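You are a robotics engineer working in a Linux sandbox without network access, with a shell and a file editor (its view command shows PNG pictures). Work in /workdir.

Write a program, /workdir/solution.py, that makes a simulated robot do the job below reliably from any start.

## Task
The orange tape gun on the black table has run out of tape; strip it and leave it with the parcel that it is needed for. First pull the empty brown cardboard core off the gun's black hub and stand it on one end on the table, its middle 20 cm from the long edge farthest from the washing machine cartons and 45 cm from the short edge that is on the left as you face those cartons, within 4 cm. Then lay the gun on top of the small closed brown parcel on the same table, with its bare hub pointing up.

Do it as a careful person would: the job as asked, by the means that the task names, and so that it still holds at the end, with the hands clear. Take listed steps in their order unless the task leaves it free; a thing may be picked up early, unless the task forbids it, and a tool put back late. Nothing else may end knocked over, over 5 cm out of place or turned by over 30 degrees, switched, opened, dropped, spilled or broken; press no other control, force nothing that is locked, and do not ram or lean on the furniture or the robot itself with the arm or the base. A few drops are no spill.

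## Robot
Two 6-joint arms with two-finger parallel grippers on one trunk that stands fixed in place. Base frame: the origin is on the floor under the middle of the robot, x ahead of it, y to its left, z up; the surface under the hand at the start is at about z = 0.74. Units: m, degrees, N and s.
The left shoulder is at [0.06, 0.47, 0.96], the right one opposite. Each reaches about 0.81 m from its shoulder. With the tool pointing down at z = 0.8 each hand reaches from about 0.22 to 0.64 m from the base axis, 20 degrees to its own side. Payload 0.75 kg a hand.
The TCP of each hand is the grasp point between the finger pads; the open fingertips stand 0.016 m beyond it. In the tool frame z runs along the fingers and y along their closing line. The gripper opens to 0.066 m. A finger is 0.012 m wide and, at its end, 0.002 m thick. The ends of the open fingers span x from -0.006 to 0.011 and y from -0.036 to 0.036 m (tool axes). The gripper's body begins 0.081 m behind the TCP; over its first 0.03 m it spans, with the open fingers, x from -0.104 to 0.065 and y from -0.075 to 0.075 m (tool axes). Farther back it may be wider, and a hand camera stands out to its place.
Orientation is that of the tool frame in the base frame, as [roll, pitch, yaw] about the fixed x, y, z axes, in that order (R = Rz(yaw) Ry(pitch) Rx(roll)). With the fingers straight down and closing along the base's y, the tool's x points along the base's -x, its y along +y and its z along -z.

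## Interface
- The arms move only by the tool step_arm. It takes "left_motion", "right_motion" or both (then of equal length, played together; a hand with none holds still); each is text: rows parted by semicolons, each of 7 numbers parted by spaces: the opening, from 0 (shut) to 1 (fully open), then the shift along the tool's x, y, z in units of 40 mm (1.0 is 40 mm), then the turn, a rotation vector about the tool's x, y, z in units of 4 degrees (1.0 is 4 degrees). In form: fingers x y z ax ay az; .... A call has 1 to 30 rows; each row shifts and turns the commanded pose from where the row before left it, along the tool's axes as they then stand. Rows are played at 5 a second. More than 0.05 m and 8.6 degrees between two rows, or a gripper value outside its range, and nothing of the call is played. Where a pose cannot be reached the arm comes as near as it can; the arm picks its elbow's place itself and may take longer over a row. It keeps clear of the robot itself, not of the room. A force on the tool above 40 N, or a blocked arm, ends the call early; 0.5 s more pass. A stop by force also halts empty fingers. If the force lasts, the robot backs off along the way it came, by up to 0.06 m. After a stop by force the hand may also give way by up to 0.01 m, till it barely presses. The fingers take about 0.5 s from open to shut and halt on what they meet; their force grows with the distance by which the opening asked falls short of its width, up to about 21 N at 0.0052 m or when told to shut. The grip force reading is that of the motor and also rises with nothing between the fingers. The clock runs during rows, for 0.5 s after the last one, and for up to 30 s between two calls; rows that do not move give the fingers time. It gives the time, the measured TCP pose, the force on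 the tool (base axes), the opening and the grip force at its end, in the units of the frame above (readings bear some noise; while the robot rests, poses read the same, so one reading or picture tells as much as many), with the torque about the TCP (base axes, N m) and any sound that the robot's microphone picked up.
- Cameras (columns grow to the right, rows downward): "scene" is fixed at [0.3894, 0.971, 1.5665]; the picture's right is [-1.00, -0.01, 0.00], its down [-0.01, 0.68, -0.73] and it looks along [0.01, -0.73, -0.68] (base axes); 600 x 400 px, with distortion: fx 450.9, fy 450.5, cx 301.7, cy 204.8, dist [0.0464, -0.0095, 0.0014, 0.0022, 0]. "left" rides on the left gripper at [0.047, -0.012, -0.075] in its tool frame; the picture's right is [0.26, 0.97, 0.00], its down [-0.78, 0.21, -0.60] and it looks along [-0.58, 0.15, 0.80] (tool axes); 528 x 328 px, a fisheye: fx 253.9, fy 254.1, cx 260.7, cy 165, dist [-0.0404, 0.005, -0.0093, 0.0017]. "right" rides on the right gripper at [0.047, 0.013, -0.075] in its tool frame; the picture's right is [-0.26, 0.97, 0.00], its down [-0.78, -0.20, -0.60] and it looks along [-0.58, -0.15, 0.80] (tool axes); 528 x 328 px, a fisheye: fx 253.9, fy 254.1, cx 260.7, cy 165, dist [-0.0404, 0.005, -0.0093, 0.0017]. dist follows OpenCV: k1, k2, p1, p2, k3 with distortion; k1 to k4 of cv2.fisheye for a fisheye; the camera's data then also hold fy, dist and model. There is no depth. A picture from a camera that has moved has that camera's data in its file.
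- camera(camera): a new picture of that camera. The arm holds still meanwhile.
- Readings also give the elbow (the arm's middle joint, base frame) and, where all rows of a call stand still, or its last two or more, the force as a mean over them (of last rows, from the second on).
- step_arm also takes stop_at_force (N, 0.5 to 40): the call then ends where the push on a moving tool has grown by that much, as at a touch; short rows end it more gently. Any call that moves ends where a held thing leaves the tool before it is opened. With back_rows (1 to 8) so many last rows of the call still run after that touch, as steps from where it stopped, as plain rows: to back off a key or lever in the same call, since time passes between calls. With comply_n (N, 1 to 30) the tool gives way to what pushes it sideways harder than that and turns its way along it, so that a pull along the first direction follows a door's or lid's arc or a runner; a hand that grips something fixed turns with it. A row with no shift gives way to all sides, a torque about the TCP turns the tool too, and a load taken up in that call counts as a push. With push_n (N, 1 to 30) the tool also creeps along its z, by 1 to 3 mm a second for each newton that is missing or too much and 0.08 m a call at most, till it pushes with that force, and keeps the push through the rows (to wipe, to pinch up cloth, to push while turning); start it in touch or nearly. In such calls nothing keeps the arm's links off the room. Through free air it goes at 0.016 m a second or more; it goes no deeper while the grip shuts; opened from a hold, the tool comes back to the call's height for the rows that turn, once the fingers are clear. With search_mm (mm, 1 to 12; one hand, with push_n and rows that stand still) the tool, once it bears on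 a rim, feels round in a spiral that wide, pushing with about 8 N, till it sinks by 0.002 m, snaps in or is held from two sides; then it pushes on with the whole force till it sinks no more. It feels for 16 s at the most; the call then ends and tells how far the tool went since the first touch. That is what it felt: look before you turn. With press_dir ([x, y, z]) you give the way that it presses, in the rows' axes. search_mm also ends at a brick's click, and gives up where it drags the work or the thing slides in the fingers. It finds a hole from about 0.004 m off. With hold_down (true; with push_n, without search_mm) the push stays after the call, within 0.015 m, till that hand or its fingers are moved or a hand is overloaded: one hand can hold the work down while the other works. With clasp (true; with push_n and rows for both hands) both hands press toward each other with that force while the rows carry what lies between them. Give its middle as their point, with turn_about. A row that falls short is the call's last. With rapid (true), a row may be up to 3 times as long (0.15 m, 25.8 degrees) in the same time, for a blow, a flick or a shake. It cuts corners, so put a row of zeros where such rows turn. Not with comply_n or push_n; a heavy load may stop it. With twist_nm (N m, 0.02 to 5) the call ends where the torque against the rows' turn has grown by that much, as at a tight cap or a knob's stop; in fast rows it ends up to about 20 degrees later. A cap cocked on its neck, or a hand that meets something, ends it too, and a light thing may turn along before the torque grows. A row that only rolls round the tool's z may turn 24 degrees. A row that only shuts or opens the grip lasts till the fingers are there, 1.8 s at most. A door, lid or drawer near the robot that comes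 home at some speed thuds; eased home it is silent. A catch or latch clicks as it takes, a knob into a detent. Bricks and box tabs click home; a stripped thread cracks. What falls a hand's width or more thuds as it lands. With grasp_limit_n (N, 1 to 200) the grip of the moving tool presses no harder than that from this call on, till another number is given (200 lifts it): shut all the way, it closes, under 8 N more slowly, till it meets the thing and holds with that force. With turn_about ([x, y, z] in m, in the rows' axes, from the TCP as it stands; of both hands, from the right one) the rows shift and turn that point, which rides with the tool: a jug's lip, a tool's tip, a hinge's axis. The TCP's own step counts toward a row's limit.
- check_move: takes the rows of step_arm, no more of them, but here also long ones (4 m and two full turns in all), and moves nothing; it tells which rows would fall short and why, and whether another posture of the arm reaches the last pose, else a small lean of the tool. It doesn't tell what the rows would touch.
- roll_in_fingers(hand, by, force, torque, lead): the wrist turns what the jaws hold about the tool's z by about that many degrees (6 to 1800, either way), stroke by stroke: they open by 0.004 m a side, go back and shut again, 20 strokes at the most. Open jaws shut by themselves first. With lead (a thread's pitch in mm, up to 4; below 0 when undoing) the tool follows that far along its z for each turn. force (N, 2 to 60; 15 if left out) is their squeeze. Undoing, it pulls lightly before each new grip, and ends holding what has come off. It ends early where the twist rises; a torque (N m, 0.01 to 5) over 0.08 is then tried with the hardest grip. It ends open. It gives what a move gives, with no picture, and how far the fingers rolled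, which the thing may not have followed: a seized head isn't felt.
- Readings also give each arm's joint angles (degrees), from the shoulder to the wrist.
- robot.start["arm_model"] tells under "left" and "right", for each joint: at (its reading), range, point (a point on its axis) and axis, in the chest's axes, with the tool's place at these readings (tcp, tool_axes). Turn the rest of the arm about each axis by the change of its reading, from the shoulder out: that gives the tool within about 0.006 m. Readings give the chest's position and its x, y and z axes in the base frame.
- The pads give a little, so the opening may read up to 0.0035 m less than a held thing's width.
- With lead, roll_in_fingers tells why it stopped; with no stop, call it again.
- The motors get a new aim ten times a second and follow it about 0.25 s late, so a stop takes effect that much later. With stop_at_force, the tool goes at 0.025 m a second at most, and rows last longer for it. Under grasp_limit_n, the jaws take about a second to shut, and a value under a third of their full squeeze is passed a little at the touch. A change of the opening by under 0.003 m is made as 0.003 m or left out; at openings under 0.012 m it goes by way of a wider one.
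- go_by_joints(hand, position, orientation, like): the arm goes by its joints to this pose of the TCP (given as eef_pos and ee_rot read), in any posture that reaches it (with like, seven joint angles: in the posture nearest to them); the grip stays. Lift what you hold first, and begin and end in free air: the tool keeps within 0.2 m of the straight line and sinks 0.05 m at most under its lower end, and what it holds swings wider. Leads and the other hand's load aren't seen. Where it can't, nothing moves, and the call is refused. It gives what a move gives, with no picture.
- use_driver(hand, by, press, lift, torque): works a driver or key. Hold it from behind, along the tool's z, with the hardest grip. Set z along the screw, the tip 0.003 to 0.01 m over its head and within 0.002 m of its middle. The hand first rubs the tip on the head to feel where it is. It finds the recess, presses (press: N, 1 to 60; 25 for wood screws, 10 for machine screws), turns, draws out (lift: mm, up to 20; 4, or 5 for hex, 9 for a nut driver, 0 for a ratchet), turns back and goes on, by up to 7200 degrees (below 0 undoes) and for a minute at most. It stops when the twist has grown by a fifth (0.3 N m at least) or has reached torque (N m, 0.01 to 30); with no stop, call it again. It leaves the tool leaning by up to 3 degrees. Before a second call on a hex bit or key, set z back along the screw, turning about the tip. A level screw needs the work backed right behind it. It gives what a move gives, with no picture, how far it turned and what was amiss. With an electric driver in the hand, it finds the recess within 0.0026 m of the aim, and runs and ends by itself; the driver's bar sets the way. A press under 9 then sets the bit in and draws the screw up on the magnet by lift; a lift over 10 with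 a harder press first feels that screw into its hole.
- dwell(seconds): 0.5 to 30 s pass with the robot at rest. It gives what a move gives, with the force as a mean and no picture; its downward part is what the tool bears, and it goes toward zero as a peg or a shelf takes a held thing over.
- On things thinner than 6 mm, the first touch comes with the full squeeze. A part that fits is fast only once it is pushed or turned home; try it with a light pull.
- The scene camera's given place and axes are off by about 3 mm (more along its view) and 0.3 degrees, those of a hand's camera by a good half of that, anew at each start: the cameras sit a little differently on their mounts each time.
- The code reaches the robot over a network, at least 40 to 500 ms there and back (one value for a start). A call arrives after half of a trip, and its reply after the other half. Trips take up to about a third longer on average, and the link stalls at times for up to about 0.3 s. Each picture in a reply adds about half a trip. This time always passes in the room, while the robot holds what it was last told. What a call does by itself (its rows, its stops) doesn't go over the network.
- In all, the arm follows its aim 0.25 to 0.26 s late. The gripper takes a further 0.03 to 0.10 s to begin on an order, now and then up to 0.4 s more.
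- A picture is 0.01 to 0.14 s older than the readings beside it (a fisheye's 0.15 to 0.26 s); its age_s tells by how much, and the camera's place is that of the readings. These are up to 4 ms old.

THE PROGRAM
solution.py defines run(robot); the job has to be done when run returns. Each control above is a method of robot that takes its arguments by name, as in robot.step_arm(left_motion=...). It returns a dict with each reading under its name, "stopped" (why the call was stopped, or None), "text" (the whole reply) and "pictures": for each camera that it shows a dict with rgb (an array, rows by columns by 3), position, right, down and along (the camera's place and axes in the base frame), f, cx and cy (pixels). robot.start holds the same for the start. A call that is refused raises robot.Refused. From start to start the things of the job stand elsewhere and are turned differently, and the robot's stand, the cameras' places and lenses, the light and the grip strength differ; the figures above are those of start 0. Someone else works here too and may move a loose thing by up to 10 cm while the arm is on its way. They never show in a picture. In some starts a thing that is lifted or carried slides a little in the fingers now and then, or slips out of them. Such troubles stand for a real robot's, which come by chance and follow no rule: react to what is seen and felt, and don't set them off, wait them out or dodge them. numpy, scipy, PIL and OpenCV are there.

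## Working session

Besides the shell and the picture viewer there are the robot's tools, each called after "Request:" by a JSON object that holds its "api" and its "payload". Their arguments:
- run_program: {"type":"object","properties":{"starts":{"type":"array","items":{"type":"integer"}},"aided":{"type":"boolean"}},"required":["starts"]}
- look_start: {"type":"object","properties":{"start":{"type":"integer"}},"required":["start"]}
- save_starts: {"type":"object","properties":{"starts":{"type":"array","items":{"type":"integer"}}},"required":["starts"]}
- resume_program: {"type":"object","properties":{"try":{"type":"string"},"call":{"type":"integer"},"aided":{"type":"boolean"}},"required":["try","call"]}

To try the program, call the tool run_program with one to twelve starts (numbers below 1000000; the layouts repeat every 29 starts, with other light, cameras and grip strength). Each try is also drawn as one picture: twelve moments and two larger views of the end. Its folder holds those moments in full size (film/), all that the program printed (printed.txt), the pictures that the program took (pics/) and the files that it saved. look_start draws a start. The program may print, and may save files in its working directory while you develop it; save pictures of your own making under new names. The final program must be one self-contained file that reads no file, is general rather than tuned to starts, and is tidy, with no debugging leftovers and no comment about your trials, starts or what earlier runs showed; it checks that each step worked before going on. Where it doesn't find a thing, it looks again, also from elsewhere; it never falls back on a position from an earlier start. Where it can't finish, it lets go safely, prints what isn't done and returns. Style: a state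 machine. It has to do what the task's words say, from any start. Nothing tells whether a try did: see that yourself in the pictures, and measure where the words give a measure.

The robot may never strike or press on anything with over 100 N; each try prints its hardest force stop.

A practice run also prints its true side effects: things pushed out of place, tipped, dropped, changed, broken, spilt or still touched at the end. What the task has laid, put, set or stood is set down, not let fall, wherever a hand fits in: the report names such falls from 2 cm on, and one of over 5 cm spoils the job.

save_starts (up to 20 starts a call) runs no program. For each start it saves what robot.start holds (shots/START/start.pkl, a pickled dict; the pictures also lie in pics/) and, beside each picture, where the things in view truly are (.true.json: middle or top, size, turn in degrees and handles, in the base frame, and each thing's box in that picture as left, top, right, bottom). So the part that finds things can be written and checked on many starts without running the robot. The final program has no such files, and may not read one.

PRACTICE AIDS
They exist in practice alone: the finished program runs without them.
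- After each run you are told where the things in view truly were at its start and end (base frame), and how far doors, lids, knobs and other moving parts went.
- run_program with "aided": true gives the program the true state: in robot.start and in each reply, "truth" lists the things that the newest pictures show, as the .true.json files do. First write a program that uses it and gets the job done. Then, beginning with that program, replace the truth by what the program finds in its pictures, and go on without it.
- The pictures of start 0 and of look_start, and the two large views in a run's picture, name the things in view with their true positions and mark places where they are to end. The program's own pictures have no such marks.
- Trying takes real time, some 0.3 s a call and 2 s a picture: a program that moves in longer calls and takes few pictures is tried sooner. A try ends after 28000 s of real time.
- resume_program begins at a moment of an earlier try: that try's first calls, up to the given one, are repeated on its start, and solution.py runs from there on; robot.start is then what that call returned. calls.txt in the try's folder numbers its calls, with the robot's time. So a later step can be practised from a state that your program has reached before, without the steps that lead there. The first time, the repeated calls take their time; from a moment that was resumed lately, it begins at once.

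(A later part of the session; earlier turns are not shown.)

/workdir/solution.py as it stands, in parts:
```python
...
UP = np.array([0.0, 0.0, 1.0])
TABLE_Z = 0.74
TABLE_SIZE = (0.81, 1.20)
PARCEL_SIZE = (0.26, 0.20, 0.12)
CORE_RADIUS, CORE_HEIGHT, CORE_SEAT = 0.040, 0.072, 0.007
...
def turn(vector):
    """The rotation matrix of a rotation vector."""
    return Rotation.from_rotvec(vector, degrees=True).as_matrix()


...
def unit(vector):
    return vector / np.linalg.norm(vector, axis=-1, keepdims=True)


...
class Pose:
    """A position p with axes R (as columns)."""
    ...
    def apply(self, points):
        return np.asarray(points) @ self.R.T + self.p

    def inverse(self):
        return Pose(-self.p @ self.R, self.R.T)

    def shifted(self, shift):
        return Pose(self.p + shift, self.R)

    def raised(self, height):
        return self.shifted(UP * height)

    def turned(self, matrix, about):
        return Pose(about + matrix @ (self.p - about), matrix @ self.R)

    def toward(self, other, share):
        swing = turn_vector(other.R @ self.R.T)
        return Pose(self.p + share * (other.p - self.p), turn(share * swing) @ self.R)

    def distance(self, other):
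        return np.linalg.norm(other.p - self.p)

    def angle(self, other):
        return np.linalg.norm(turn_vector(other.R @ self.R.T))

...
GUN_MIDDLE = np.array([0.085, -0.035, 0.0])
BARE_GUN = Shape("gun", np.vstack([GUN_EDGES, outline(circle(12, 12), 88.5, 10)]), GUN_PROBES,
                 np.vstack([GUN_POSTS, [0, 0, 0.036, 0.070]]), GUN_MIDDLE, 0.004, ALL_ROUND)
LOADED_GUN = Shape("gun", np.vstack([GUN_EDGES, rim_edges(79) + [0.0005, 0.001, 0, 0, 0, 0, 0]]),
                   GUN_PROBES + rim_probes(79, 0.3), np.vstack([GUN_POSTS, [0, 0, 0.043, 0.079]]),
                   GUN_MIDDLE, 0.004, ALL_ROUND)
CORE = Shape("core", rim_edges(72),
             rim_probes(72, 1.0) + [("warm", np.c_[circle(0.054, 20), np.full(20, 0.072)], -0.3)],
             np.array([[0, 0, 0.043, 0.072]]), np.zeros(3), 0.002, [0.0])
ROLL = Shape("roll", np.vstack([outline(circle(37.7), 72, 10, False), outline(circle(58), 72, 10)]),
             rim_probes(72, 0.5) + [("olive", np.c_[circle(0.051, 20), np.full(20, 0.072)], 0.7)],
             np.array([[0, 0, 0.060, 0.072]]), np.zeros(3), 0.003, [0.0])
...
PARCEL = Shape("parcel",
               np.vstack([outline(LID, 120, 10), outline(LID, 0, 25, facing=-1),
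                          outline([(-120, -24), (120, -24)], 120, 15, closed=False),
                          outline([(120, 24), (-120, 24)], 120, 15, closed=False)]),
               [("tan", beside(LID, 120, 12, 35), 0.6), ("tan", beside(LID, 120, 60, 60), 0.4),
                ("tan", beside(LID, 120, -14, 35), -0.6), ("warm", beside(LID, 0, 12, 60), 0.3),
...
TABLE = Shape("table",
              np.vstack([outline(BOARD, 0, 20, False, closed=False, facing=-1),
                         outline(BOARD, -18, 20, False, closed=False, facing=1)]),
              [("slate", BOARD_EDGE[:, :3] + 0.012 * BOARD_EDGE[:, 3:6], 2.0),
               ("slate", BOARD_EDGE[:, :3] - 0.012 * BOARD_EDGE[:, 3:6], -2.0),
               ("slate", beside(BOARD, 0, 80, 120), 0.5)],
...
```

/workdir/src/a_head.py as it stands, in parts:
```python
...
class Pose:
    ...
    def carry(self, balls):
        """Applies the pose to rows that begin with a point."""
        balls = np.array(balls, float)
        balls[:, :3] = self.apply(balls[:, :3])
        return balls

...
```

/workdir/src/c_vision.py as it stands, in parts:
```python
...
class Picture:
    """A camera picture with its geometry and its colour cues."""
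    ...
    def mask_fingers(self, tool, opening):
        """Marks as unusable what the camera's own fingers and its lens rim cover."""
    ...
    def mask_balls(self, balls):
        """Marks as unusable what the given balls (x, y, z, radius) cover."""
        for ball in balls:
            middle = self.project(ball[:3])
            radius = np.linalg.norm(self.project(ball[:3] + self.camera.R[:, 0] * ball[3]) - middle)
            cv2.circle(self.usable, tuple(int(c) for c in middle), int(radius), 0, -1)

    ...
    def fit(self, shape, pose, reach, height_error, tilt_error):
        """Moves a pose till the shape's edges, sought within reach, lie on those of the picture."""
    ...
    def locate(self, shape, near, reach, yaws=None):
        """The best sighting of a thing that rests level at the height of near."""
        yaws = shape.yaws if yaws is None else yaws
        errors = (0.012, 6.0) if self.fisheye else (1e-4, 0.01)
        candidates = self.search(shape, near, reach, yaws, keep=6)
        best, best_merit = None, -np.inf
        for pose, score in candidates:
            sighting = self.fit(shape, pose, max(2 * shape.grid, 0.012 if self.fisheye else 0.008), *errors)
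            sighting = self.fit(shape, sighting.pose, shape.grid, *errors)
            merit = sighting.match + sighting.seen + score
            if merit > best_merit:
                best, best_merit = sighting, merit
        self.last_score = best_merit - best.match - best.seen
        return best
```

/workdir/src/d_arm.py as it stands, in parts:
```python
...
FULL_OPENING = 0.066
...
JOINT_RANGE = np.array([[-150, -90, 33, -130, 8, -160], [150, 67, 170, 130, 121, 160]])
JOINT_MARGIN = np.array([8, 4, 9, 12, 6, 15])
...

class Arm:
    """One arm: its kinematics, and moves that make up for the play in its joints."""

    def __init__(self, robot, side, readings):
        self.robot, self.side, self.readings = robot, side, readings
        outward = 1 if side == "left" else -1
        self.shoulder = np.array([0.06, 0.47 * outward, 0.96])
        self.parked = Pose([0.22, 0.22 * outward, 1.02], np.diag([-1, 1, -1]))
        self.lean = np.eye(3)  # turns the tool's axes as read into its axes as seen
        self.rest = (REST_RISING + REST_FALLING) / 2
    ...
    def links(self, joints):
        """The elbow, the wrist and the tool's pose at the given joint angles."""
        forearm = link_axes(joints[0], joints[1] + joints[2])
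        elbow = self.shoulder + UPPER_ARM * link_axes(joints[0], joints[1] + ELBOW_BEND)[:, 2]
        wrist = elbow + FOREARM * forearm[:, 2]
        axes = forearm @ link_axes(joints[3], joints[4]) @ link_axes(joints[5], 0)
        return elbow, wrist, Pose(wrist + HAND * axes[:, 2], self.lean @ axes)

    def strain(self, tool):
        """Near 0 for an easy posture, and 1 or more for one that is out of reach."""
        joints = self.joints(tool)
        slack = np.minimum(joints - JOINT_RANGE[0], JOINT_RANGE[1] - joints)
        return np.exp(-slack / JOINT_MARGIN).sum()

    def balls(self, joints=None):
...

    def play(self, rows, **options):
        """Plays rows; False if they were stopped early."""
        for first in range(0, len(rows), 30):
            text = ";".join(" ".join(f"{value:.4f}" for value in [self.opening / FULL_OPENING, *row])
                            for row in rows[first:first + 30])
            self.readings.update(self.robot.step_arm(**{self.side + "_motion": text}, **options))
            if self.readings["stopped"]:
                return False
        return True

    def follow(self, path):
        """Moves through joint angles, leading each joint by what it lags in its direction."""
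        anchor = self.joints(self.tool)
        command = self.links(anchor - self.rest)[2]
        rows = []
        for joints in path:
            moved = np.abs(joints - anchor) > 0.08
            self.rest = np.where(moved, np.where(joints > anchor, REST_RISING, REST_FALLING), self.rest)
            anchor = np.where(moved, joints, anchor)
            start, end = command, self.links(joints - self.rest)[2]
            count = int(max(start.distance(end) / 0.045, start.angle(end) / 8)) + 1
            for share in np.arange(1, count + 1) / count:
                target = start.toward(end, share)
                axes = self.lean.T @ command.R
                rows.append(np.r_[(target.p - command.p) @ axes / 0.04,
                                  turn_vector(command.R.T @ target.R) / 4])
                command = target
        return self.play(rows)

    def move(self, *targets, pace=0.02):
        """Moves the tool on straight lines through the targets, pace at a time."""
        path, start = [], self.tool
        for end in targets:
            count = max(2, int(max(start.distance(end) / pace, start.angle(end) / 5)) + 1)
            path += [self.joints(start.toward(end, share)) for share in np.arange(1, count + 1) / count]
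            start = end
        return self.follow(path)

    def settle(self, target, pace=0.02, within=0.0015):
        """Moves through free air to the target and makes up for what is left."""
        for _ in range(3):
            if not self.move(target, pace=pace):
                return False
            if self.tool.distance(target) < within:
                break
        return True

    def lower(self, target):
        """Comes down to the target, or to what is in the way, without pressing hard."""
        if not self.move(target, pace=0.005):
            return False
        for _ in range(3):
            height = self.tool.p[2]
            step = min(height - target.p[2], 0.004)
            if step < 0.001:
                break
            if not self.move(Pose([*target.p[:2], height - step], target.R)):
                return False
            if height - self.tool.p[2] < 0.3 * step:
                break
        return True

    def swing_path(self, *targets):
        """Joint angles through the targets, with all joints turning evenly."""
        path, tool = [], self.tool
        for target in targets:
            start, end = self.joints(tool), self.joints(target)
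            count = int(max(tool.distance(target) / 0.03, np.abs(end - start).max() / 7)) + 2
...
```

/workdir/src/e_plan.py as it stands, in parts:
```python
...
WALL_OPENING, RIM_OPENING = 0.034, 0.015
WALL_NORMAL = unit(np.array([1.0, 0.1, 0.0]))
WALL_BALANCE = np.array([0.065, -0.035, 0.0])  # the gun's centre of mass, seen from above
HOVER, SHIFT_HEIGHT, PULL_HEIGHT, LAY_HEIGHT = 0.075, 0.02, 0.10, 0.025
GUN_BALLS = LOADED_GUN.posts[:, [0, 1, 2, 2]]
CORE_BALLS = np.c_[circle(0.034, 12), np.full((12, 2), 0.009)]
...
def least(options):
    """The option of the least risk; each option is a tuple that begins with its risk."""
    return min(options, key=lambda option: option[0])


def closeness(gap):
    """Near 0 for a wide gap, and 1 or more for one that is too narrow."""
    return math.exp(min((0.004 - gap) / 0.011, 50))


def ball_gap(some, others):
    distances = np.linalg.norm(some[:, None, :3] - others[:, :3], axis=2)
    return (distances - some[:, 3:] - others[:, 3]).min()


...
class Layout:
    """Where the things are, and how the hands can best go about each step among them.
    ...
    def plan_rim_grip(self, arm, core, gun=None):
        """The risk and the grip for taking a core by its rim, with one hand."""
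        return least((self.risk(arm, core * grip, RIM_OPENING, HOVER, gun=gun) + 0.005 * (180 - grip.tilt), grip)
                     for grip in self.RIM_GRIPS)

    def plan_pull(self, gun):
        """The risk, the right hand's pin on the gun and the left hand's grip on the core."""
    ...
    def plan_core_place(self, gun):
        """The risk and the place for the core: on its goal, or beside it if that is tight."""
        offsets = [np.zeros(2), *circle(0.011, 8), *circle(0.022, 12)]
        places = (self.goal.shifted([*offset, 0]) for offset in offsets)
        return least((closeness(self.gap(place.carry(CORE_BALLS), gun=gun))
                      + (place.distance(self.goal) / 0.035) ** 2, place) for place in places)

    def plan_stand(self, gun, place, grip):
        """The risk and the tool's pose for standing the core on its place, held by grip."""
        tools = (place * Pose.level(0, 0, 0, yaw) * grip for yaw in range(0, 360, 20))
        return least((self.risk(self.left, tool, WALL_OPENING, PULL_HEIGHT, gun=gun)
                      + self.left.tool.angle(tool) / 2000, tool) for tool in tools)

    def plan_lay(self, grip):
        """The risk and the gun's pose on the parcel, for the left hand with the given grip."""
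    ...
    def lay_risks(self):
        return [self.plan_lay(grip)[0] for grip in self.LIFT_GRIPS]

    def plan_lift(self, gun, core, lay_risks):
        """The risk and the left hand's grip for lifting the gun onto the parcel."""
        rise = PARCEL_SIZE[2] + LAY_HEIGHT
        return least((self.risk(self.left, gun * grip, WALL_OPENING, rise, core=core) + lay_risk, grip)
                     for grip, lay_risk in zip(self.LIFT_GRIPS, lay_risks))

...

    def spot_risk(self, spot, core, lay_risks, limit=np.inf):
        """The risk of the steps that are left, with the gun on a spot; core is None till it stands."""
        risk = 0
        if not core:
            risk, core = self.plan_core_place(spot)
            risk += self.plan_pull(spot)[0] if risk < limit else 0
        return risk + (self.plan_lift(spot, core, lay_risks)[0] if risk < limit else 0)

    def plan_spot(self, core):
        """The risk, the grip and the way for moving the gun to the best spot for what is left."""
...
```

```bash
cd /workdir; python3 - <<'EOF'
s=open('src/d_arm.py').read()
s=s.replace('''class Arm:
''','''class Setback(Exception):
    """A step has not gone as planned."""


class Arm:
''')
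a=s.index('    def play(self');b=s.index('    def follow(')
s=s[:a]+'''    def play(self, rows, **options):
        for first in range(0, len(rows), 30):
            text = ";".join(" ".join(f"{value:.4f}" for value in [self.opening / FULL_OPENING, *row])
                            for row in rows[first:first + 30])
            self.readings.update(self.robot.step_arm(**{self.side + "_motion": text}, **options))
            if self.readings["stopped"]:
                raise Setback(self.readings["stopped"])

'''+s[b:]
a=s.index('        return self.play(rows)');
s=s[:a]+'''        self.play(rows)

    def line(self, *targets, pace=0.02):
        """Joint angles that take the tool on straight lines through the targets, pace at a time."""
        path, start = [], self.tool
        for end in targets:
            count = max(2, int(max(start.distance(end) / pace, start.angle(end) / 5)) + 1)
            path += [self.joints(start.toward(end, share)) for share in np.arange(1, count + 1) / count]
            start = end
        return path

    def arc(self, *targets):
        """Joint angles that take the tool through the targets with all joints turning evenly."""
        path, tool = [], self.tool
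        for target in targets:
            start, end = self.joints(tool), self.joints(target)
            count = int(max(tool.distance(target) / 0.03, np.abs(end - start).max() / 7)) + 1
            path += list(np.linspace(start, end, count + 1)[1:])
            tool = target
        return path

    def move(self, *targets, pace=0.02):
        self.follow(self.line(*targets, pace=pace))

    def settle(self, target, within=0.002):
        """Moves through free air to the target and makes up for what is left."""
        for _ in range(3):
            self.move(target, pace=0.012)
            if self.tool.distance(target) < within:
                return

    def lower(self, target):
        """Comes down to the target, or to what is in the way, without pressing hard."""
        self.move(target, pace=0.005)
        for _ in range(3):
            height = self.tool.p[2]
            step = min(height - target.p[2], 0.004)
            if step < 0.001:
                return
            self.move(Pose([*target.p[:2], height - step], target.R))
            if height - self.tool.p[2] < 0.3 * step:
                return

    def set_opening(self, opening):
        self.opening = opening
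        self.play([np.zeros(6)] * 2)

    def press_down(self, force):
        """Presses straight down, and keeps the push till this hand moves again."""
        down = (-UP @ self.tool.R).tolist()
        self.play([np.zeros(6)] * 15, push_n=force, press_dir=down, hold_down=True)


'''
s=s.replace('''    def strain(self, tool):
        """Near 0 for an easy posture, and 1 or more for one that is out of reach."""
        joints = self.joints(tool)
        slack = np.minimum(joints - JOINT_RANGE[0], JOINT_RANGE[1] - joints)
        return np.exp(-slack / JOINT_MARGIN).sum()
''','''    def strain(self, tool):
        return joint_strain(self.joints(tool))
''')
s=s.replace('''class Setback(''','''def joint_strain(joints):
    """Near 0 for an easy posture, and 1 or more for one that is out of reach."""
    slack = np.minimum(joints - JOINT_RANGE[0], JOINT_RANGE[1] - joints)
    return np.exp(-slack / JOINT_MARGIN).sum()


class Setback(''')
open('src/d_arm.py','w').write(s)

s=open('src/e_plan.py').read()
s=s.replace('''    def spot_risk(''','''    def shift_grip_risk(self, gun):
        return min(self.risk(self.right, gun * grip, WALL_OPENING, HOVER) for grip in self.SHIFT_GRIPS)

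    def plan_draw(self, grip):
        """The risk and the shift for drawing the gun by its core to where the right hand reaches its wall."""
        options = []
        for length, bearing in itertools.product(np.arange(0.05, 0.22, 0.02), range(120, 241, 10)):
            step, gun, gap = turn([0, 0, bearing])[:, 0] * length / 5, self.gun, np.inf
            for _ in range(5):
                swing = np.cross(step, gun.R @ unit(GUN_BALANCE))[2] / GUN_TRAIL
                gun = Pose(gun.p + step, turn(UP * math.degrees(swing)) @ gun.R)
                gap = min(gap, self.gap(gun.carry(GUN_BALLS)))
            hand = self.risk(self.right, Pose(gun.p, self.gun.R).raised(CORE_SEAT) * grip, RIM_OPENING, HOVER)
            options.append((closeness(gap - 0.01) + hand + self.shift_grip_risk(gun) + 0.5 * length, 5 * step))
        return least(options)

    def spot_risk(''')
s=s.replace('''WALL_BALANCE = np.array([0.065, -0.035, 0.0])  # the gun's centre of mass, seen from above
''','''GUN_BALANCE = np.array([0.065, -0.035, 0.0])  # the gun's centre of mass, seen from above
GUN_TRAIL = 0.115  # a gun that is drawn by its hub follows like a trailer of this length
''').replace('WALL_BALANCE','GUN_BALANCE')
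open('src/e_plan.py','w').write(s)
s=open('src/c_vision.py').read()
s=s.replace("        self.last_score = best_merit - best.match - best.seen\n","")
open('src/c_vision.py','w').write(s)
EOF
cat > src/f_job.py <<'EOF'
# ---------------------------------------------------------------- the job

WALL_WIDTHS, RIM_WIDTHS = (0.008, 0.017), (0.0015, 0.007)
PIN_FORCE = 15
MOST_SETBACKS = 8


def good(sighting, seen=0.3):
    return sighting.match > 0.65 and sighting.seen > seen and sighting.pose.tilt < 10


class Job:
    """The state machine. A state is a method that does one step, checks it and names the next."""

    def __init__(self, robot):
        self.robot = robot
        readings = dict(robot.start)
        self.left, self.right = Arm(robot, "left", readings), Arm(robot, "right", readings)
        self.layout = Layout(self.left, self.right)
        self.scene_shift = np.zeros(3)  # from the scene camera's frame to that of the hands
        self.core_off = self.core_stands = self.gun_laid = False
        self.grip = self.pin = self.way = self.held = self.lifted_from = None

    # ------------------------------------------------------------ looking

    def scene_picture(self):
        picture = Picture(self.robot.camera(camera="scene")["pictures"]["scene"])
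        picture.camera = picture.camera.shifted(self.scene_shift)
        picture.mask_balls(np.vstack([self.left.balls(), self.right.balls()]))
        return picture

    def hand_picture(self, arm):
        picture = Picture(self.robot.camera(camera=arm.side)["pictures"][arm.side])
        picture.camera = picture.camera.turned(arm.lean, arm.tool.p)
        picture.mask_fingers(arm.tool, arm.width)
        return picture

    @property
    def gun_shape(self):
        return BARE_GUN if self.core_off else LOADED_GUN

    def sight_gun(self, arm):
        """Finds the gun with a hand's camera, and from its lying flat how the hand truly leans."""
        layout, picture = self.layout, self.hand_picture(arm)
        for reach, swing in ((0.035, 15), (0.12, 40)):
            sighting = picture.locate(self.gun_shape, layout.gun.apply(GUN_MIDDLE), reach,
                                      layout.gun.yaw + np.arange(-swing, swing + 1, 5))
            if good(sighting):
                break
        else:
            raise Setback("the gun is not where it was")
        arm.lean = sighting.pose.righting @ arm.lean
        gun = sighting.pose.turned(sighting.pose.righting, arm.tool.p)
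        shift = gun.apply(GUN_MIDDLE) - layout.gun.apply(GUN_MIDDLE)
        if np.linalg.norm(shift) > 0.035:
            raise Setback("the gun has moved")
        layout.gun = gun
        return shift

    def tie_frames(self, shift):
        """Takes up the shift between a thing's place in the scene picture and in a hand's."""
        self.scene_shift += shift
        for name in ("table", "parcel", "roll", "core"):
            pose = getattr(self.layout, name)
            setattr(self.layout, name, pose and pose.shifted(shift))

    def track(self, arm, shape, pose):
        """The exact pose of a level thing that is close under a hand."""
        picture = self.hand_picture(arm)
        for reach in (0.009, 0.004):
            sighting = picture.fit(shape, pose, reach, 0.012, 1.0)
            pose = sighting.pose
        if not good(sighting, seen=0.15):
            raise Setback(f"the {shape.name} is not where it was")
        return pose.turned(pose.righting, pose.apply(shape.edges[:, :3].mean(axis=0)))

    def parcel_moved(self):
        """Follows the parcel till it rests; tells whether it has moved."""
        layout = self.layout
        first = layout.parcel
        for _ in range(5):
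            picture, before = self.scene_picture(), layout.parcel
            sighting = picture.locate(PARCEL, before.p, 0.12, before.yaw + np.arange(-30, 31, 5))
            if not good(sighting, seen=0.2):
                break
            layout.parcel = sighting.pose
            if layout.parcel.distance(before) < 0.008:
                break
        return layout.parcel.distance(first) > 0.012

    # ------------------------------------------------------------ moving

    def travel(self, arm, target, load=None):
        """Takes a hand, with the balls of its load if any, over the things to a pose above them."""
        layout, tool = self.layout, arm.tool
        other = (self.right if arm is self.left else self.left).balls()
        options = []
        for rise in (0, 0.02, 0.04, 0.07, 0.11):
            top = max(tool.p[2], target.p[2]) + rise
            stops = [Pose([*pose.p[:2], top], pose.R) for pose in (tool, target)]
            for corners in ([], stops)[rise > 0:]:
                path = arm.arc(*corners, target) if load is None else arm.line(*corners, target)
                gaps = []
                for joints in path:
                    balls = arm.balls(joints)
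                    if load is not None:
                        balls = np.vstack([balls, arm.links(joints)[2].carry(load)])
                    gun = None if self.lifted_from else layout.gun
                    gaps.append(min(ball_gap(balls, other), layout.gap(balls, gun, layout.core)))
                risk = np.mean([closeness(gap - 0.005) for gap in gaps]) + closeness(min(gaps))
                options.append((risk + max(map(joint_strain, path)) + 2 * rise + 0.02 * len(corners), path))
        arm.follow(least(options)[1])

    def park(self, arm):
        if arm.tool.distance(arm.parked) > 0.03:
            arm.opening = FULL_OPENING
            if self.layout.table:
                self.travel(arm, arm.parked)
            else:
                arm.follow(arm.arc(arm.parked))

    def hover(self, arm, grip):
        """Brings a hand over a grip on the gun, and finds the gun from there."""
        arm.opening = FULL_OPENING
        self.travel(arm, (self.layout.gun * grip).raised(HOVER))
        return self.sight_gun(arm)

    def descend(self, arm, shape, pose, grip, opening):
        """Comes down to a grip on a thing, by sight; gives the thing's pose."""
        arm.opening = opening
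        arm.settle((pose * grip).raised(0.035), within=0.004)
        pose = self.track(arm, shape, pose)
        arm.settle((pose * grip).raised(0.018))
        arm.lower(pose * grip)
        if arm.tool.distance(pose * grip) > 0.008:
            raise Setback(f"the hand has not got down to the {shape.name}")
        return pose

    @staticmethod
    def check_hold(arm, widths, name):
        if not widths[0] < arm.width < widths[1]:
            raise Setback(f"the {name} is not held")

    def take_gun(self, arm):
        """Grips the gun by its wall and lifts it just off the table."""
        self.layout.gun = self.descend(arm, self.gun_shape, self.layout.gun, self.grip, WALL_OPENING)
        self.held = arm.tool.inverse() * self.layout.gun
        arm.set_opening(0)
        self.check_hold(arm, WALL_WIDTHS, "gun")
        self.lifted_from = arm, arm.tool
        arm.settle(arm.tool.raised(SHIFT_HEIGHT), within=0.005)
        self.check_hold(arm, WALL_WIDTHS, "gun")
        self.hand_picture(arm)

    def let_go(self, arm, opening):
        """Opens a hand and takes it straight up, clear of what it held."""
        arm.set_opening(opening)
        self.lifted_from = None
        tool = arm.tool
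        clear = least((arm.strain(pose) + 0.1 * back, pose) for back in (0, 0.5, 1)
                      for pose in [tool.raised(0.06).shifted(-0.06 * back * tool.R[:, 2] * [1, 1, 0])])[1]
        arm.move(tool.toward(clear, 0.5), clear, pace=0.01)

    # ------------------------------------------------------------ states

    def survey(self):
        """Clears the view and finds everything."""
        layout = self.layout
        self.park(self.right)
        self.park(self.left)
        picture = self.scene_picture()
        if not layout.table:
            layout.table = picture.locate(TABLE, [0.6, 0, TABLE_Z], [0.25, 0.35]).pose
        middle, reach = layout.table.p, np.divide(TABLE_SIZE, 2)
        parcel = picture.locate(PARCEL, middle, reach - 0.05)
        if not good(parcel):
            raise Setback("the parcel is not found")
        layout.parcel = parcel.pose
        roll = picture.locate(ROLL, middle, reach - 0.05)
        layout.roll = roll.pose if good(roll) else layout.roll
        gun = picture.locate(self.gun_shape, middle, reach)
        self.gun_laid = False
        if self.core_off:
            on_top = picture.locate(BARE_GUN, layout.parcel.raised(PARCEL_SIZE[2]).p, 0.14)
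            self.gun_laid = on_top.match > gun.match
            gun = on_top if self.gun_laid else gun
            core = picture.locate(CORE, layout.core.p, 0.03)
            if good(core):
                layout.core = core.pose
            self.core_stands = good(core) and layout.core.distance(layout.goal) < 0.034
        if not good(gun):
            raise Setback("the gun is not found")
        layout.gun = gun.pose
        return "choose"

    def choose(self):
        """Picks the next step, or a better spot for the gun first."""
        layout = self.layout
        if self.gun_laid:
            return "done"
        risk = layout.spot_risk(layout.gun, layout.core, layout.lay_risks())
        if risk > 0.6:
            if not self.core_off and layout.shift_grip_risk(layout.gun) > 0.5:
                return "draw_gun"
            spot_risk, self.grip, self.way = layout.plan_spot(layout.core)
            if spot_risk < risk - 0.3:
                return "shift_gun"
        return "lift_gun" if self.core_off else "pin_gun"

    def draw_gun(self):
        """Draws a far gun over the table by its core, into the right hand's reach."""
        layout, arm = self.layout, self.right
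        _, grip = layout.plan_rim_grip(arm, layout.gun.raised(CORE_SEAT))
        self.tie_frames(self.hover(arm, grip.raised(CORE_SEAT)))
        self.parcel_moved()
        self.descend(arm, CORE, layout.gun.raised(CORE_SEAT), grip.raised(0.002), RIM_OPENING)
        arm.set_opening(0)
        self.check_hold(arm, RIM_WIDTHS, "core")
        _, shift = layout.plan_draw(grip)
        start = arm.tool
        for share in (1 / 3, 2 / 3, 1):
            arm.move(start.shifted(share * shift), pace=0.008)
        layout.gun = layout.gun.shifted(shift)
        self.let_go(arm, RIM_OPENING)
        return "survey"

    def shift_gun(self):
        """Carries the gun low over the table to a spot where both hands can work on it."""
        layout, arm = self.layout, self.right
        self.tie_frames(self.hover(arm, self.grip))
        if self.parcel_moved():
            return "survey"
        self.take_gun(arm)
        way = [Pose([*pose.p[:2], layout.gun.p[2]], pose.R) * self.held.inverse() for pose in self.way]
        arm.move(*(tool.raised(SHIFT_HEIGHT) for tool in way), pace=0.012)
        self.check_hold(arm, WALL_WIDTHS, "gun")
        self.hand_picture(arm)
        arm.lower(way[-1])
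        layout.gun = arm.tool * self.held
        self.let_go(arm, WALL_OPENING)
        return "survey"

    def pin_gun(self):
        """Brings the left hand over the core, and holds the gun down with the right."""
        layout, arm = self.layout, self.right
        _, self.pin, self.grip = layout.plan_pull(layout.gun)
        self.tie_frames(self.hover(self.left, self.grip.raised(CORE_SEAT)))
        if self.parcel_moved():
            return "survey"
        self.hover(arm, self.pin)
        layout.gun = self.descend(arm, LOADED_GUN, layout.gun, self.pin, 0)
        arm.press_down(PIN_FORCE)
        if abs(arm.tool.p[2] - (layout.gun * self.pin).p[2]) > 0.007:
            raise Setback("the hand does not bear on the gun")
        return "pinch_core"

    def pinch_core(self):
        layout, arm = self.layout, self.left
        self.sight_gun(arm)
        core = self.descend(arm, CORE, layout.gun.raised(CORE_SEAT), self.grip, RIM_OPENING)
        self.held = arm.tool.inverse() * core
        arm.set_opening(0)
        self.check_hold(arm, RIM_WIDTHS, "core")
        return "pull_core"

    def pull_core(self):
        """Pulls the core straight up, in steps that each make up for the arm's drift."""
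        arm = self.left
        start = arm.tool
        for _ in range(14):
            risen = arm.tool.p[2] - start.p[2]
            if risen > PULL_HEIGHT - 0.004:
                break
            arm.move(start.raised(min(risen + 0.014, PULL_HEIGHT)), pace=0.006)
            self.check_hold(arm, RIM_WIDTHS, "core")
        else:
            raise Setback("the core does not come off")
        self.hand_picture(arm)
        self.core_off = True
        self.let_go(self.right, 0)
        self.park(self.right)
        return "stand_core"

    def stand_core(self):
        layout, arm = self.layout, self.left
        load = self.held.carry(CORE_BALLS)
        for _ in range(3):
            _, place = layout.plan_core_place(layout.gun)
            _, tool = layout.plan_stand(layout.gun, place, self.held.inverse())
            self.travel(arm, tool.raised(PULL_HEIGHT), load)
            if not self.parcel_moved():
                break
        arm.settle(tool.raised(0.02), within=0.004)
        self.check_hold(arm, RIM_WIDTHS, "core")
        self.hand_picture(arm)
        arm.lower(tool.raised(-0.003))
        layout.core = Pose(place.p)
        self.let_go(arm, 0.024)
        self.hand_picture(arm)
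        return "survey"

    def lift_gun(self):
        layout, arm = self.layout, self.left
        _, self.grip = layout.plan_lift(layout.gun, layout.core, layout.lay_risks())
        self.tie_frames(self.hover(arm, self.grip))
        if self.parcel_moved():
            return "survey"
        self.take_gun(arm)
        return "lay_gun"

    def lay_gun(self):
        layout, arm = self.layout, self.left
        load = self.held.carry(GUN_BALLS)
        for _ in range(3):
            _, gun = layout.plan_lay(self.held.inverse())
            tool = gun * self.held.inverse()
            self.travel(arm, tool.raised(LAY_HEIGHT), load)
            self.check_hold(arm, WALL_WIDTHS, "gun")
            self.hand_picture(arm)
            if not self.parcel_moved():
                break
        arm.lower(tool.raised(-0.002))
        layout.gun = gun
        self.let_go(arm, WALL_OPENING)
        return "survey"

    def recover(self):
        """Lets go of everything."""
        for arm in (self.left, self.right):
            if arm.tool.p[2] < 0.9 or arm.opening == 0:
                self.let_go(arm, max(arm.opening, 0.02))
        return "survey"


def run(robot):
    job, state, setbacks = Job(robot), "survey", 0
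    for _ in range(40):
        if state == "done" or setbacks > 2:
            break
        try:
            state = getattr(job, state)()
        except Setback as setback:
            print(f"{state}: {setback}")
            state, setbacks = "recover", setbacks + 1
    print(state)
EOF
cat > dev/tail.py <<'EOF'


# ---- dev logging
import pickle as _pk, time as _tm
np.set_printoptions(precision=1,suppress=True,linewidth=170)
_LOG=[];_OUT=[];_J=[None]
def _p(*a): _OUT.append(' '.join(str(x) for x in a))
class _Proxy:
    def __init__(s,r): s._r=r;s.start=r.start;s.Refused=r.Refused;s.rd=dict(r.start)
    def __getattr__(s,k): return getattr(s._r,k)
    def step_arm(s,**k):
        r=s._r.step_arm(**k);s.rd.update(r)
        if r['stopped']: _p('   STOP',r['time'],r['stopped'][:150])
        if 'sound' in r and r['sound']: _p('   SOUND',r['time'],r['sound'])
        return r
    def camera(s,camera):
        c=s._r.camera(camera=camera);j=_J[0]
        e=dict(c);e['state']={k:v for k,v in s.rd.items() if k not in('pictures','text','arm_model','truth')};e['cam']=camera
        e['lean']={a.side:a.lean.copy() for a in(j.left,j.right)};e['shift']=j.scene_shift.copy()
        e['layout']={n:(getattr(j.layout,n).p,getattr(j.layout,n).R) for n in('table','parcel','roll','gun','core') if getattr(j.layout,n)}
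        e['held']=j.held and (j.held.p,j.held.R);e['st']=_ST[0]
        _LOG.append(e)
        T={t['name']:t for t in c.get('truth',[])}
        _p('  pic',len(_LOG)-1,camera,'t%.0f'%s.rd['time'],*[(n.split()[-1],T[n]['centre'],T[n].get('yaw'),T[n].get('tilt')) for n in('empty tape core','orange tape gun','parcel') if n in T])
        return c
_ST=['']
def _wrap_state(n):
    f=getattr(Job,n)
    def g(self):
        _J[0]=self;_ST[0]=n;t=_tm.process_time();_p('==',n,'t%.0f'%self.left.readings['time'])
        try: return f(self)
        except Setback as e: _p('   SETBACK',e);raise
        finally: _p('   cpu %.1f'%(_tm.process_time()-t)) if _tm.process_time()-t>4 else None
    setattr(Job,n,g)
_src=[n for n in Job.__dict__]
for _n in _src[_src.index('survey'):]:
    if callable(Job.__dict__[_n]) and not _n.startswith('_') and Job.__dict__[_n].__code__.co_argcount==1: _wrap_state(_n)
_good=good
def good(s,*a,**k):
    r=_good(s,*a,**k);_p('     sight',s.pose.p*1000,'yaw %.0f tilt %.1f m%.2f s%.2f sp%.1f'%(s.pose.yaw,s.pose.tilt,s.match,s.seen,s.spread*1000),'ok' if r else 'BAD');return r
def _wrap_arm(n):
    f=getattr(Arm,n)
    def g(self,*a,**k):
        f(self,*a,**k)
        if n in('lower','settle'): _p('    ',n,self.side,(self.tool.p-a[0].p)*1000,'F',np.array(self.readings[self.side+'_contact_force']),'q',self.joints(self.tool).round())
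        else: _p('    ',n,self.side,a,'w',self.width,self.tool.p*1000,'F',np.array(self.readings[self.side+'_contact_force']))
    setattr(Arm,n,g)
for _n in('lower','set_opening','press_down'): _wrap_arm(_n)
_ch=Job.check_hold
def _check(arm,*a):
    _p('     hold',arm.side,arm.width,arm.tool.p*1000,'F',np.array(arm.readings[arm.side+'_contact_force']));_ch(arm,*a)
Job.check_hold=staticmethod(_check)
def _wrap_plan(n):
    f=getattr(Layout,n)
    def g(self,*a,**k):
        _D[0]+=1
        try: r=f(self,*a,**k)
        finally: _D[0]-=1
        if _D[0]==0: _p('    ',n,'%.2f'%(r[0] if isinstance(r,tuple) else r),*([r[2][-1].p*1000,round(r[2][-1].yaw)] if n=='plan_spot' and r[2] else []))
        return r
    setattr(Layout,n,g)
_D=[0]
for _n in [n for n in Layout.__dict__ if n.startswith('plan_')]+['spot_risk']: _wrap_plan(_n)
_lr=Layout.lay_risks
def _lrs(self):
    _D[0]+=1
    try: return _lr(self)
    finally: _D[0]-=1
Layout.lay_risks=_lrs
_run=run
def run(robot):
    _LOG.append({k:v for k,v in robot.start.items()})
    try: _run(_Proxy(robot))
    finally:
        _pk.dump(_LOG,open('log.pkl','wb'));open('trace.txt','w').write('\n'.join(_OUT)+'\n')
EOF
cat > dev/build.sh <<'EOF'
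#!/bin/sh
cd /workdir
if [ "$1" = final ]; then cat src/[a-z]_*.py > solution.py; else cat src/[a-z]_*.py dev/tail.py > solution.py; fi
python3 -c "import solution" && echo built
EOF
chmod +x dev/build.sh; dev/build.sh
```

```text
built
```

Request:
{"api": "run_program", "payload": {"starts": [2], "aided": true}}

```text
start 2: the program ran to its end; ended at 148 s after 87 calls; force stops 0; side effects: none; picture: runs/011_start2/film.png
truly, at the start (base frame, m): empty tape core middle [0.397, -0.127, 0.783], turned 60.0 degrees; packing table top [0.505, 0.0, 0.74], turned -90.0 degrees; orange tape gun middle [0.487, -0.166, 0.782], turned -90.0 degrees; parcel middle [0.658, 0.184, 0.8], turned -53.0 degrees; orange gun brake knob middle [0.397, -0.128, 0.823], turned to 0.0 degrees (shut 0.0, open 180.0); orange gun hub middle [0.397, -0.129, 0.777], turned to -0.0 degrees (shut 0.0, open 360.0); orange gun wiper middle [0.396, -0.246, 0.782], turned to 0.0 degrees (shut -20.0, open 50.0); orange gun roller middle [0.461, -0.226, 0.782], turned to -0.0 degrees (shut 0.0, open 360.0); orange gun tape guide middle [0.488, -0.208, 0.786], turned to -0.2 degrees (shut 0.0, open 38.0); clear tape roll middle [0.418, -0.362, 0.776], turned -165.0 degrees
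truly, at the end (base frame, m): empty tape core middle [0.301, 0.151, 0.776], turned 59.0 degrees; packing table top [0.505, 0.0, 0.74], turned -90.0 degrees; orange tape gun middle [0.669, 0.203, 0.902], turned -15.0 degrees; parcel middle [0.658, 0.184, 0.8], turned -53.0 degrees; clear tape roll middle [0.418, -0.362, 0.776], turned -165.0 degrees; orange gun hub spring middle [0.584, 0.152, 0.898], slid to -0.0 (shut 0.0, open 0.004); orange gun brake knob middle [0.609, 0.127, 0.942], turned to 0.0 degrees (shut 0.0, open 180.0); orange gun hub middle [0.609, 0.126, 0.897], turned to -0.8 degrees (shut 0.0, open 360.0)
truly, parts that move: orange gun brake knob turns from 0 (shut) to 180 (open) degrees: 0 at the start, 0 to 0 on the way, 0 at the end; orange gun hub turns from 0 (shut) to 360 (open) degrees: -0 at the start, -0.8 to 0.4 on the way, -0.8 at the end; orange gun wiper turns from -20 (shut) to 50 (open) degrees: 0 at the start, 0 to 0 on the way, 0 at the end; orange gun roller turns from 0 (shut) to 360 (open) degrees: -0 at the start, -0.1 to -0 on the way, -0.1 at the end; orange gun tape guide turns from 0 (shut) to 38 (open) degrees: -0.2 at the start, -0.2 to -0.2 on the way, -0.2 at the end; orange gun hub spring slides from 0 (shut) to 4 (open) mm: 1.6 at the start, -0 to 1.9 on the way, -0 at the end
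done
```

```bash
cd /workdir; cat runs/011_start2/trace.txt | cut -c1-190
```

```text
== survey t0
  pic 1 scene t4 ('core', [0.397, -0.127, 0.783], 60.0, 0) ('gun', [0.487, -0.166, 0.782], -90.0, 0) ('parcel', [0.658, 0.184, 0.8], -53.0, 0)
     sight [661.4 186.5 740. ] yaw 127 tilt 0.0 m0.97 s0.86 sp1.7 ok
     sight [ 421.5 -360.7  740. ] yaw -0 tilt 0.0 m0.98 s0.98 sp2.0 ok
     sight [ 400.  -127.3  740. ] yaw 0 tilt 0.0 m0.92 s0.82 sp1.2 ok
== choose t4
     spot_risk 34.28
     plan_spot 0.23 [350.   0. 740.] 0
   cpu 6.0
== shift_gun t4
  pic 2 right t17 ('core', [0.397, -0.127, 0.783], 60.0, 0) ('gun', [0.487, -0.166, 0.782], -90.0, 0) ('parcel', [0.658, 0.184, 0.8], -53.0, 0)
     sight [ 399.7 -119.5  748. ] yaw -2 tilt 2.3 m0.95 s0.59 sp0.7 ok
  pic 3 scene t17 ('core', [0.397, -0.127, 0.783], 60.0, 0) ('gun', [0.487, -0.166, 0.782], -90.0, 0) ('parcel', [0.658, 0.184, 0.8], -53.0, 0)
     sight [660.5 186.2 746.1] yaw 127 tilt 0.0 m0.97 s0.86 sp1.7 ok
  pic 4 right t19 ('core', [0.397, -0.127, 0.783], 60.0, 0) ('gun', [0.487, -0.166, 0.782], -90.0, 0) ('parcel', [0.658, 0.184, 0.8], -53.0, 0)
     sight [ 401.9 -125.8  745.5] yaw -2 tilt 0.2 m0.89 s0.50 sp0.6 ok
     lower right [ 0.4 -0.1 -0.6] F [-1.5 -0.5  4.7] q [ 25.  38.  86.  40.  51. -93.]
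     set_opening right (0,) w 0.0127 [ 488.9 -159.1  820.2] F [2.7 1.  4.8]
     hold right 0.0127 [ 488.9 -159.1  820.2] F [2.7 1.  4.8]
     hold right 0.0127 [ 491.3 -159.1  839.6] F [  0.6   0.6 -15. ]
  pic 5 right t26 ('core', [0.4, -0.127, 0.803], 60.0, 1) ('gun', [0.489, -0.166, 0.802], -90.0, 1) ('parcel', [0.658, 0.184, 0.8], -53.0, 0)
     hold right 0.0127 [433.5 -28.  845.5] F [-14.3 -13.1  -2.2]
  pic 6 right t30 ('core', [0.342, -0.002, 0.805], 63.0, 1) ('gun', [0.433, -0.037, 0.806], -87.0, 1) ('parcel', [0.658, 0.184, 0.8], -53.0, 0)
     lower right [ 0.1 -1.   1.7] F [16.2 12.6 -6.9] q [ 40.  43.  76.  38.  47. -78.]
     set_opening right (0.034,) w 0.0338 [433.9 -30.6 821.5] F [15.7 12.3 -5.1]
== survey t37
  pic 7 scene t42 ('core', [0.344, -0.004, 0.782], 62.0, 0) ('gun', [0.435, -0.04, 0.782], -88.0, 0) ('parcel', [0.658, 0.184, 0.8], -53.0, 0)
     sight [660.5 186.2 746.1] yaw 127 tilt 0.0 m0.97 s0.86 sp1.7 ok
     sight [ 420.7 -361.2  746.1] yaw -0 tilt 0.0 m0.98 s0.98 sp2.0 ok
     sight [345.4  -5.  746.1] yaw 2 tilt 0.0 m0.92 s0.81 sp1.3 ok
== choose t42
     spot_risk 0.16
== pin_gun t42
     plan_pull 0.06
  pic 8 left t48 ('core', [0.344, -0.004, 0.782], 62.0, 0) ('gun', [0.435, -0.04, 0.782], -88.0, 0) ('parcel', [0.658, 0.184, 0.8], -53.0, 0)
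     sight [337.9 -15.4 744. ] yaw 2 tilt 2.5 m0.89 s0.53 sp0.7 ok
  pic 9 scene t48 ('core', [0.344, -0.004, 0.782], 62.0, 0) ('gun', [0.435, -0.04, 0.782], -88.0, 0) ('parcel', [0.658, 0.184, 0.8], -53.0, 0)
     sight [654.3 182.6 742.9] yaw 127 tilt 0.0 m0.96 s0.86 sp1.7 ok
  pic 10 right t53 ('core', [0.344, -0.004, 0.782], 62.0, 0) ('gun', [0.435, -0.04, 0.782], -88.0, 0) ('parcel', [0.658, 0.184, 0.8], -53.0, 0)
     sight [350.8  -3.5 747.7] yaw -1 tilt 0.2 m0.89 s0.78 sp0.8 ok
  pic 11 right t56 ('core', [0.344, -0.004, 0.782], 62.0, 0) ('gun', [0.435, -0.04, 0.782], -88.0, 0) ('parcel', [0.658, 0.184, 0.8], -53.0, 0)
     sight [352.   -3.  746.2] yaw -1 tilt 0.3 m0.74 s0.22 sp1.9 ok
     lower right [1.5 1.8 2.9] F [-12.3  -8.3   7. ] q [ 37.  26. 106.  54.  36. -48.]
     press_down right (15,) w 0.0 [391.2 -97.6 847.1] F [-10.1  -9.6  18.8]
== pinch_core t65
  pic 12 left t65 ('core', [0.349, -0.001, 0.782], 63.0, 0) ('gun', [0.441, -0.034, 0.782], -87.0, 0) ('parcel', [0.658, 0.184, 0.8], -53.0, 0)
     sight [344.9  -4.6 742.8] yaw 4 tilt 0.0 m0.87 s0.50 sp0.7 ok
  pic 13 left t69 ('core', [0.35, 0.0, 0.782], 63.0, 0) ('gun', [0.442, -0.034, 0.782], -87.0, 0) ('parcel', [0.658, 0.184, 0.8], -53.0, 0)
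     sight [346.   -3.3 749.6] yaw 4 tilt 0.1 m0.95 s0.67 sp1.0 ok
     lower left [ 0.7 -0.   3.4] F [-4.   7.5 13.6] q [-60.  39.  75.  -2.  63.  72.]
     set_opening left (0,) w 0.003 [314.4  18.9 831.7] F [-3.4  5.8 12. ]
     hold left 0.003 [314.4  18.9 831.7] F [-3.4  5.8 12. ]
== pull_core t75
     hold left 0.003 [314.8  19.5 837.2] F [  1.6  -0.8 -11.2]
     hold left 0.003 [314.   20.4 846.3] F [ 16.4 -26.4  -9.1]
     hold left 0.003 [314.1  20.5 858.5] F [  0.    1.4 -12.4]
     hold left 0.003 [314.7  20.  872.7] F [  0.3   1.9 -12.7]
     hold left 0.0032 [314.5  18.4 891.4] F [-0.6  3.5 -9.5]
     hold left 0.003 [311.5  16.1 905.6] F [  0.2   2.  -11.1]
     hold left 0.003 [316.   19.6 919. ] F [ -0.9   0.1 -10.3]
     hold left 0.003 [313.6  18.8 933.2] F [-1.2  3.4 -9.4]
  pic 14 left t86 ('core', [0.349, -0.001, 0.884], 63.0, 1) ('gun', [0.441, -0.031, 0.782], -86.0, 0) ('parcel', [0.658, 0.184, 0.8], -53.0, 0)
     set_opening right (0,) w 0.0 [392.5 -94.9 847.2] F [-6.  -4.4 17.8]
== stand_core t94
     plan_core_place 0.00
     plan_stand 0.04
  pic 15 scene t97 ('core', [0.299, 0.152, 0.878], 59.0, 0) ('gun', [0.438, -0.035, 0.782], -86.0, 0) ('parcel', [0.658, 0.184, 0.8], -53.0, 0)
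     sight [654.2 182.7 742.9] yaw 127 tilt 0.0 m0.97 s0.86 sp1.7 ok
     hold left 0.003 [264.1 172.6 845.8] F [ 1.7 -1.8  7. ]
  pic 16 left t100 ('core', [0.297, 0.151, 0.796], 59.0, 1) ('gun', [0.438, -0.035, 0.782], -86.0, 0) ('parcel', [0.658, 0.184, 0.8], -53.0, 0)
     lower left [ 1.9 -0.3  1.8] F [ 3.   0.5 21. ] q [-54.  16. 118.  -3.  44.  82.]
     set_opening left (0.024,) w 0.024 [267.7 172.  824.3] F [-2.3  0.7 -0.4]
  pic 17 left t108 ('core', [0.301, 0.151, 0.776], 59.0, 0) ('gun', [0.438, -0.035, 0.782], -86.0, 0) ('parcel', [0.658, 0.184, 0.8], -53.0, 0)
== survey t108
  pic 18 scene t113 ('core', [0.301, 0.151, 0.776], 59.0, 0) ('gun', [0.438, -0.035, 0.782], -86.0, 0) ('parcel', [0.658, 0.184, 0.8], -53.0, 0)
     sight [654.3 182.7 742.9] yaw 127 tilt 0.0 m0.97 s0.86 sp1.7 ok
     sight [ 414.4 -364.7  742.9] yaw -0 tilt 0.0 m0.98 s0.98 sp2.0 ok
     sight [296.8 148.4 742.9] yaw -0 tilt 0.0 m1.00 s1.00 sp3.3 ok
     sight [296.8 148.4 742.9] yaw -0 tilt 0.0 m1.00 s1.00 sp3.3 ok
     sight [341.6  -7.1 742.9] yaw 4 tilt 0.0 m0.92 s0.75 sp1.5 ok
== choose t113
     spot_risk 0.09
== lift_gun t113
     plan_lift 0.09
  pic 19 left t119 ('core', [0.301, 0.151, 0.776], 59.0, 0) ('gun', [0.438, -0.035, 0.782], -86.0, 0) ('parcel', [0.658, 0.184, 0.8], -53.0, 0)
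     sight [347.8  -7.6 744.7] yaw 5 tilt 0.7 m0.80 s0.58 sp0.8 ok
  pic 20 scene t119 ('core', [0.301, 0.151, 0.776], 59.0, 0) ('gun', [0.438, -0.035, 0.782], -86.0, 0) ('parcel', [0.658, 0.184, 0.8], -53.0, 0)
     sight [659.5 183.2 745.6] yaw 127 tilt 0.0 m0.96 s0.85 sp1.7 ok
  pic 21 left t122 ('core', [0.301, 0.151, 0.776], 59.0, 0) ('gun', [0.438, -0.035, 0.782], -86.0, 0) ('parcel', [0.658, 0.184, 0.8], -53.0, 0)
     sight [345.5  -7.3 744.3] yaw 6 tilt 0.4 m0.69 s0.47 sp0.8 ok
     lower left [ 3.  -1.   5.2] F [ 7.4 -4.5  8.1] q [-46.  44.  79. -40.  31.  62.]
     set_opening left (0,) w 0.0124 [433.  -13.9 819.3] F [1.4 1.5 7.8]
     hold left 0.0124 [433.  -13.9 819.3] F [1.4 1.5 7.8]
     hold left 0.0124 [431.  -14.3 837.6] F [  1.3   0.4 -13.7]
  pic 22 left t131 ('core', [0.301, 0.151, 0.776], 59.0, 0) ('gun', [0.434, -0.038, 0.801], -84.0, 3) ('parcel', [0.658, 0.184, 0.8], -53.0, 0)
== lay_gun t131
     plan_lay 0.07
     hold left 0.0124 [646.7 213.3 971. ] F [ 4.6 -2.2  2.6]
  pic 23 left t137 ('core', [0.301, 0.151, 0.776], 59.0, 0) ('gun', [0.672, 0.209, 0.936], -14.0, 4) ('parcel', [0.658, 0.184, 0.8], -53.0, 0)
  pic 24 scene t137 ('core', [0.301, 0.151, 0.776], 59.0, 0) ('gun', [0.672, 0.209, 0.935], -14.0, 4) ('parcel', [0.658, 0.184, 0.8], -53.0, 0)
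     sight [659.4 183.  745.6] yaw 127 tilt 0.0 m0.76 s0.63 sp2.0 ok
     lower left [-1.7 -1.6  0.8] F [ 4.2 -1.   3.7] q [-27.  38.  64.  12.  43. -22.]
     set_opening left (0.034,) w 0.0343 [644.8 209.2 938.6] F [-8.4  5.2  0.6]
== survey t144
  pic 25 scene t148 ('core', [0.301, 0.151, 0.776], 59.0, 0) ('gun', [0.669, 0.203, 0.902], -15.0, 0) ('parcel', [0.658, 0.184, 0.8], -53.0, 0)
     sight [659.4 183.  745.6] yaw 127 tilt 0.0 m0.75 s0.67 sp1.8 ok
     sight [ 419.7 -364.1  745.6] yaw -0 tilt 0.0 m0.98 s0.98 sp2.0 ok
     sight [302.  149.  745.6] yaw -0 tilt 0.0 m1.00 s1.00 sp3.4 ok
     sight [302.  149.  745.6] yaw -0 tilt 0.0 m1.00 s1.00 sp3.4 ok
     sight [610.  126.9 865.6] yaw 75 tilt 0.0 m0.79 s0.70 sp1.5 ok
== choose t148
```

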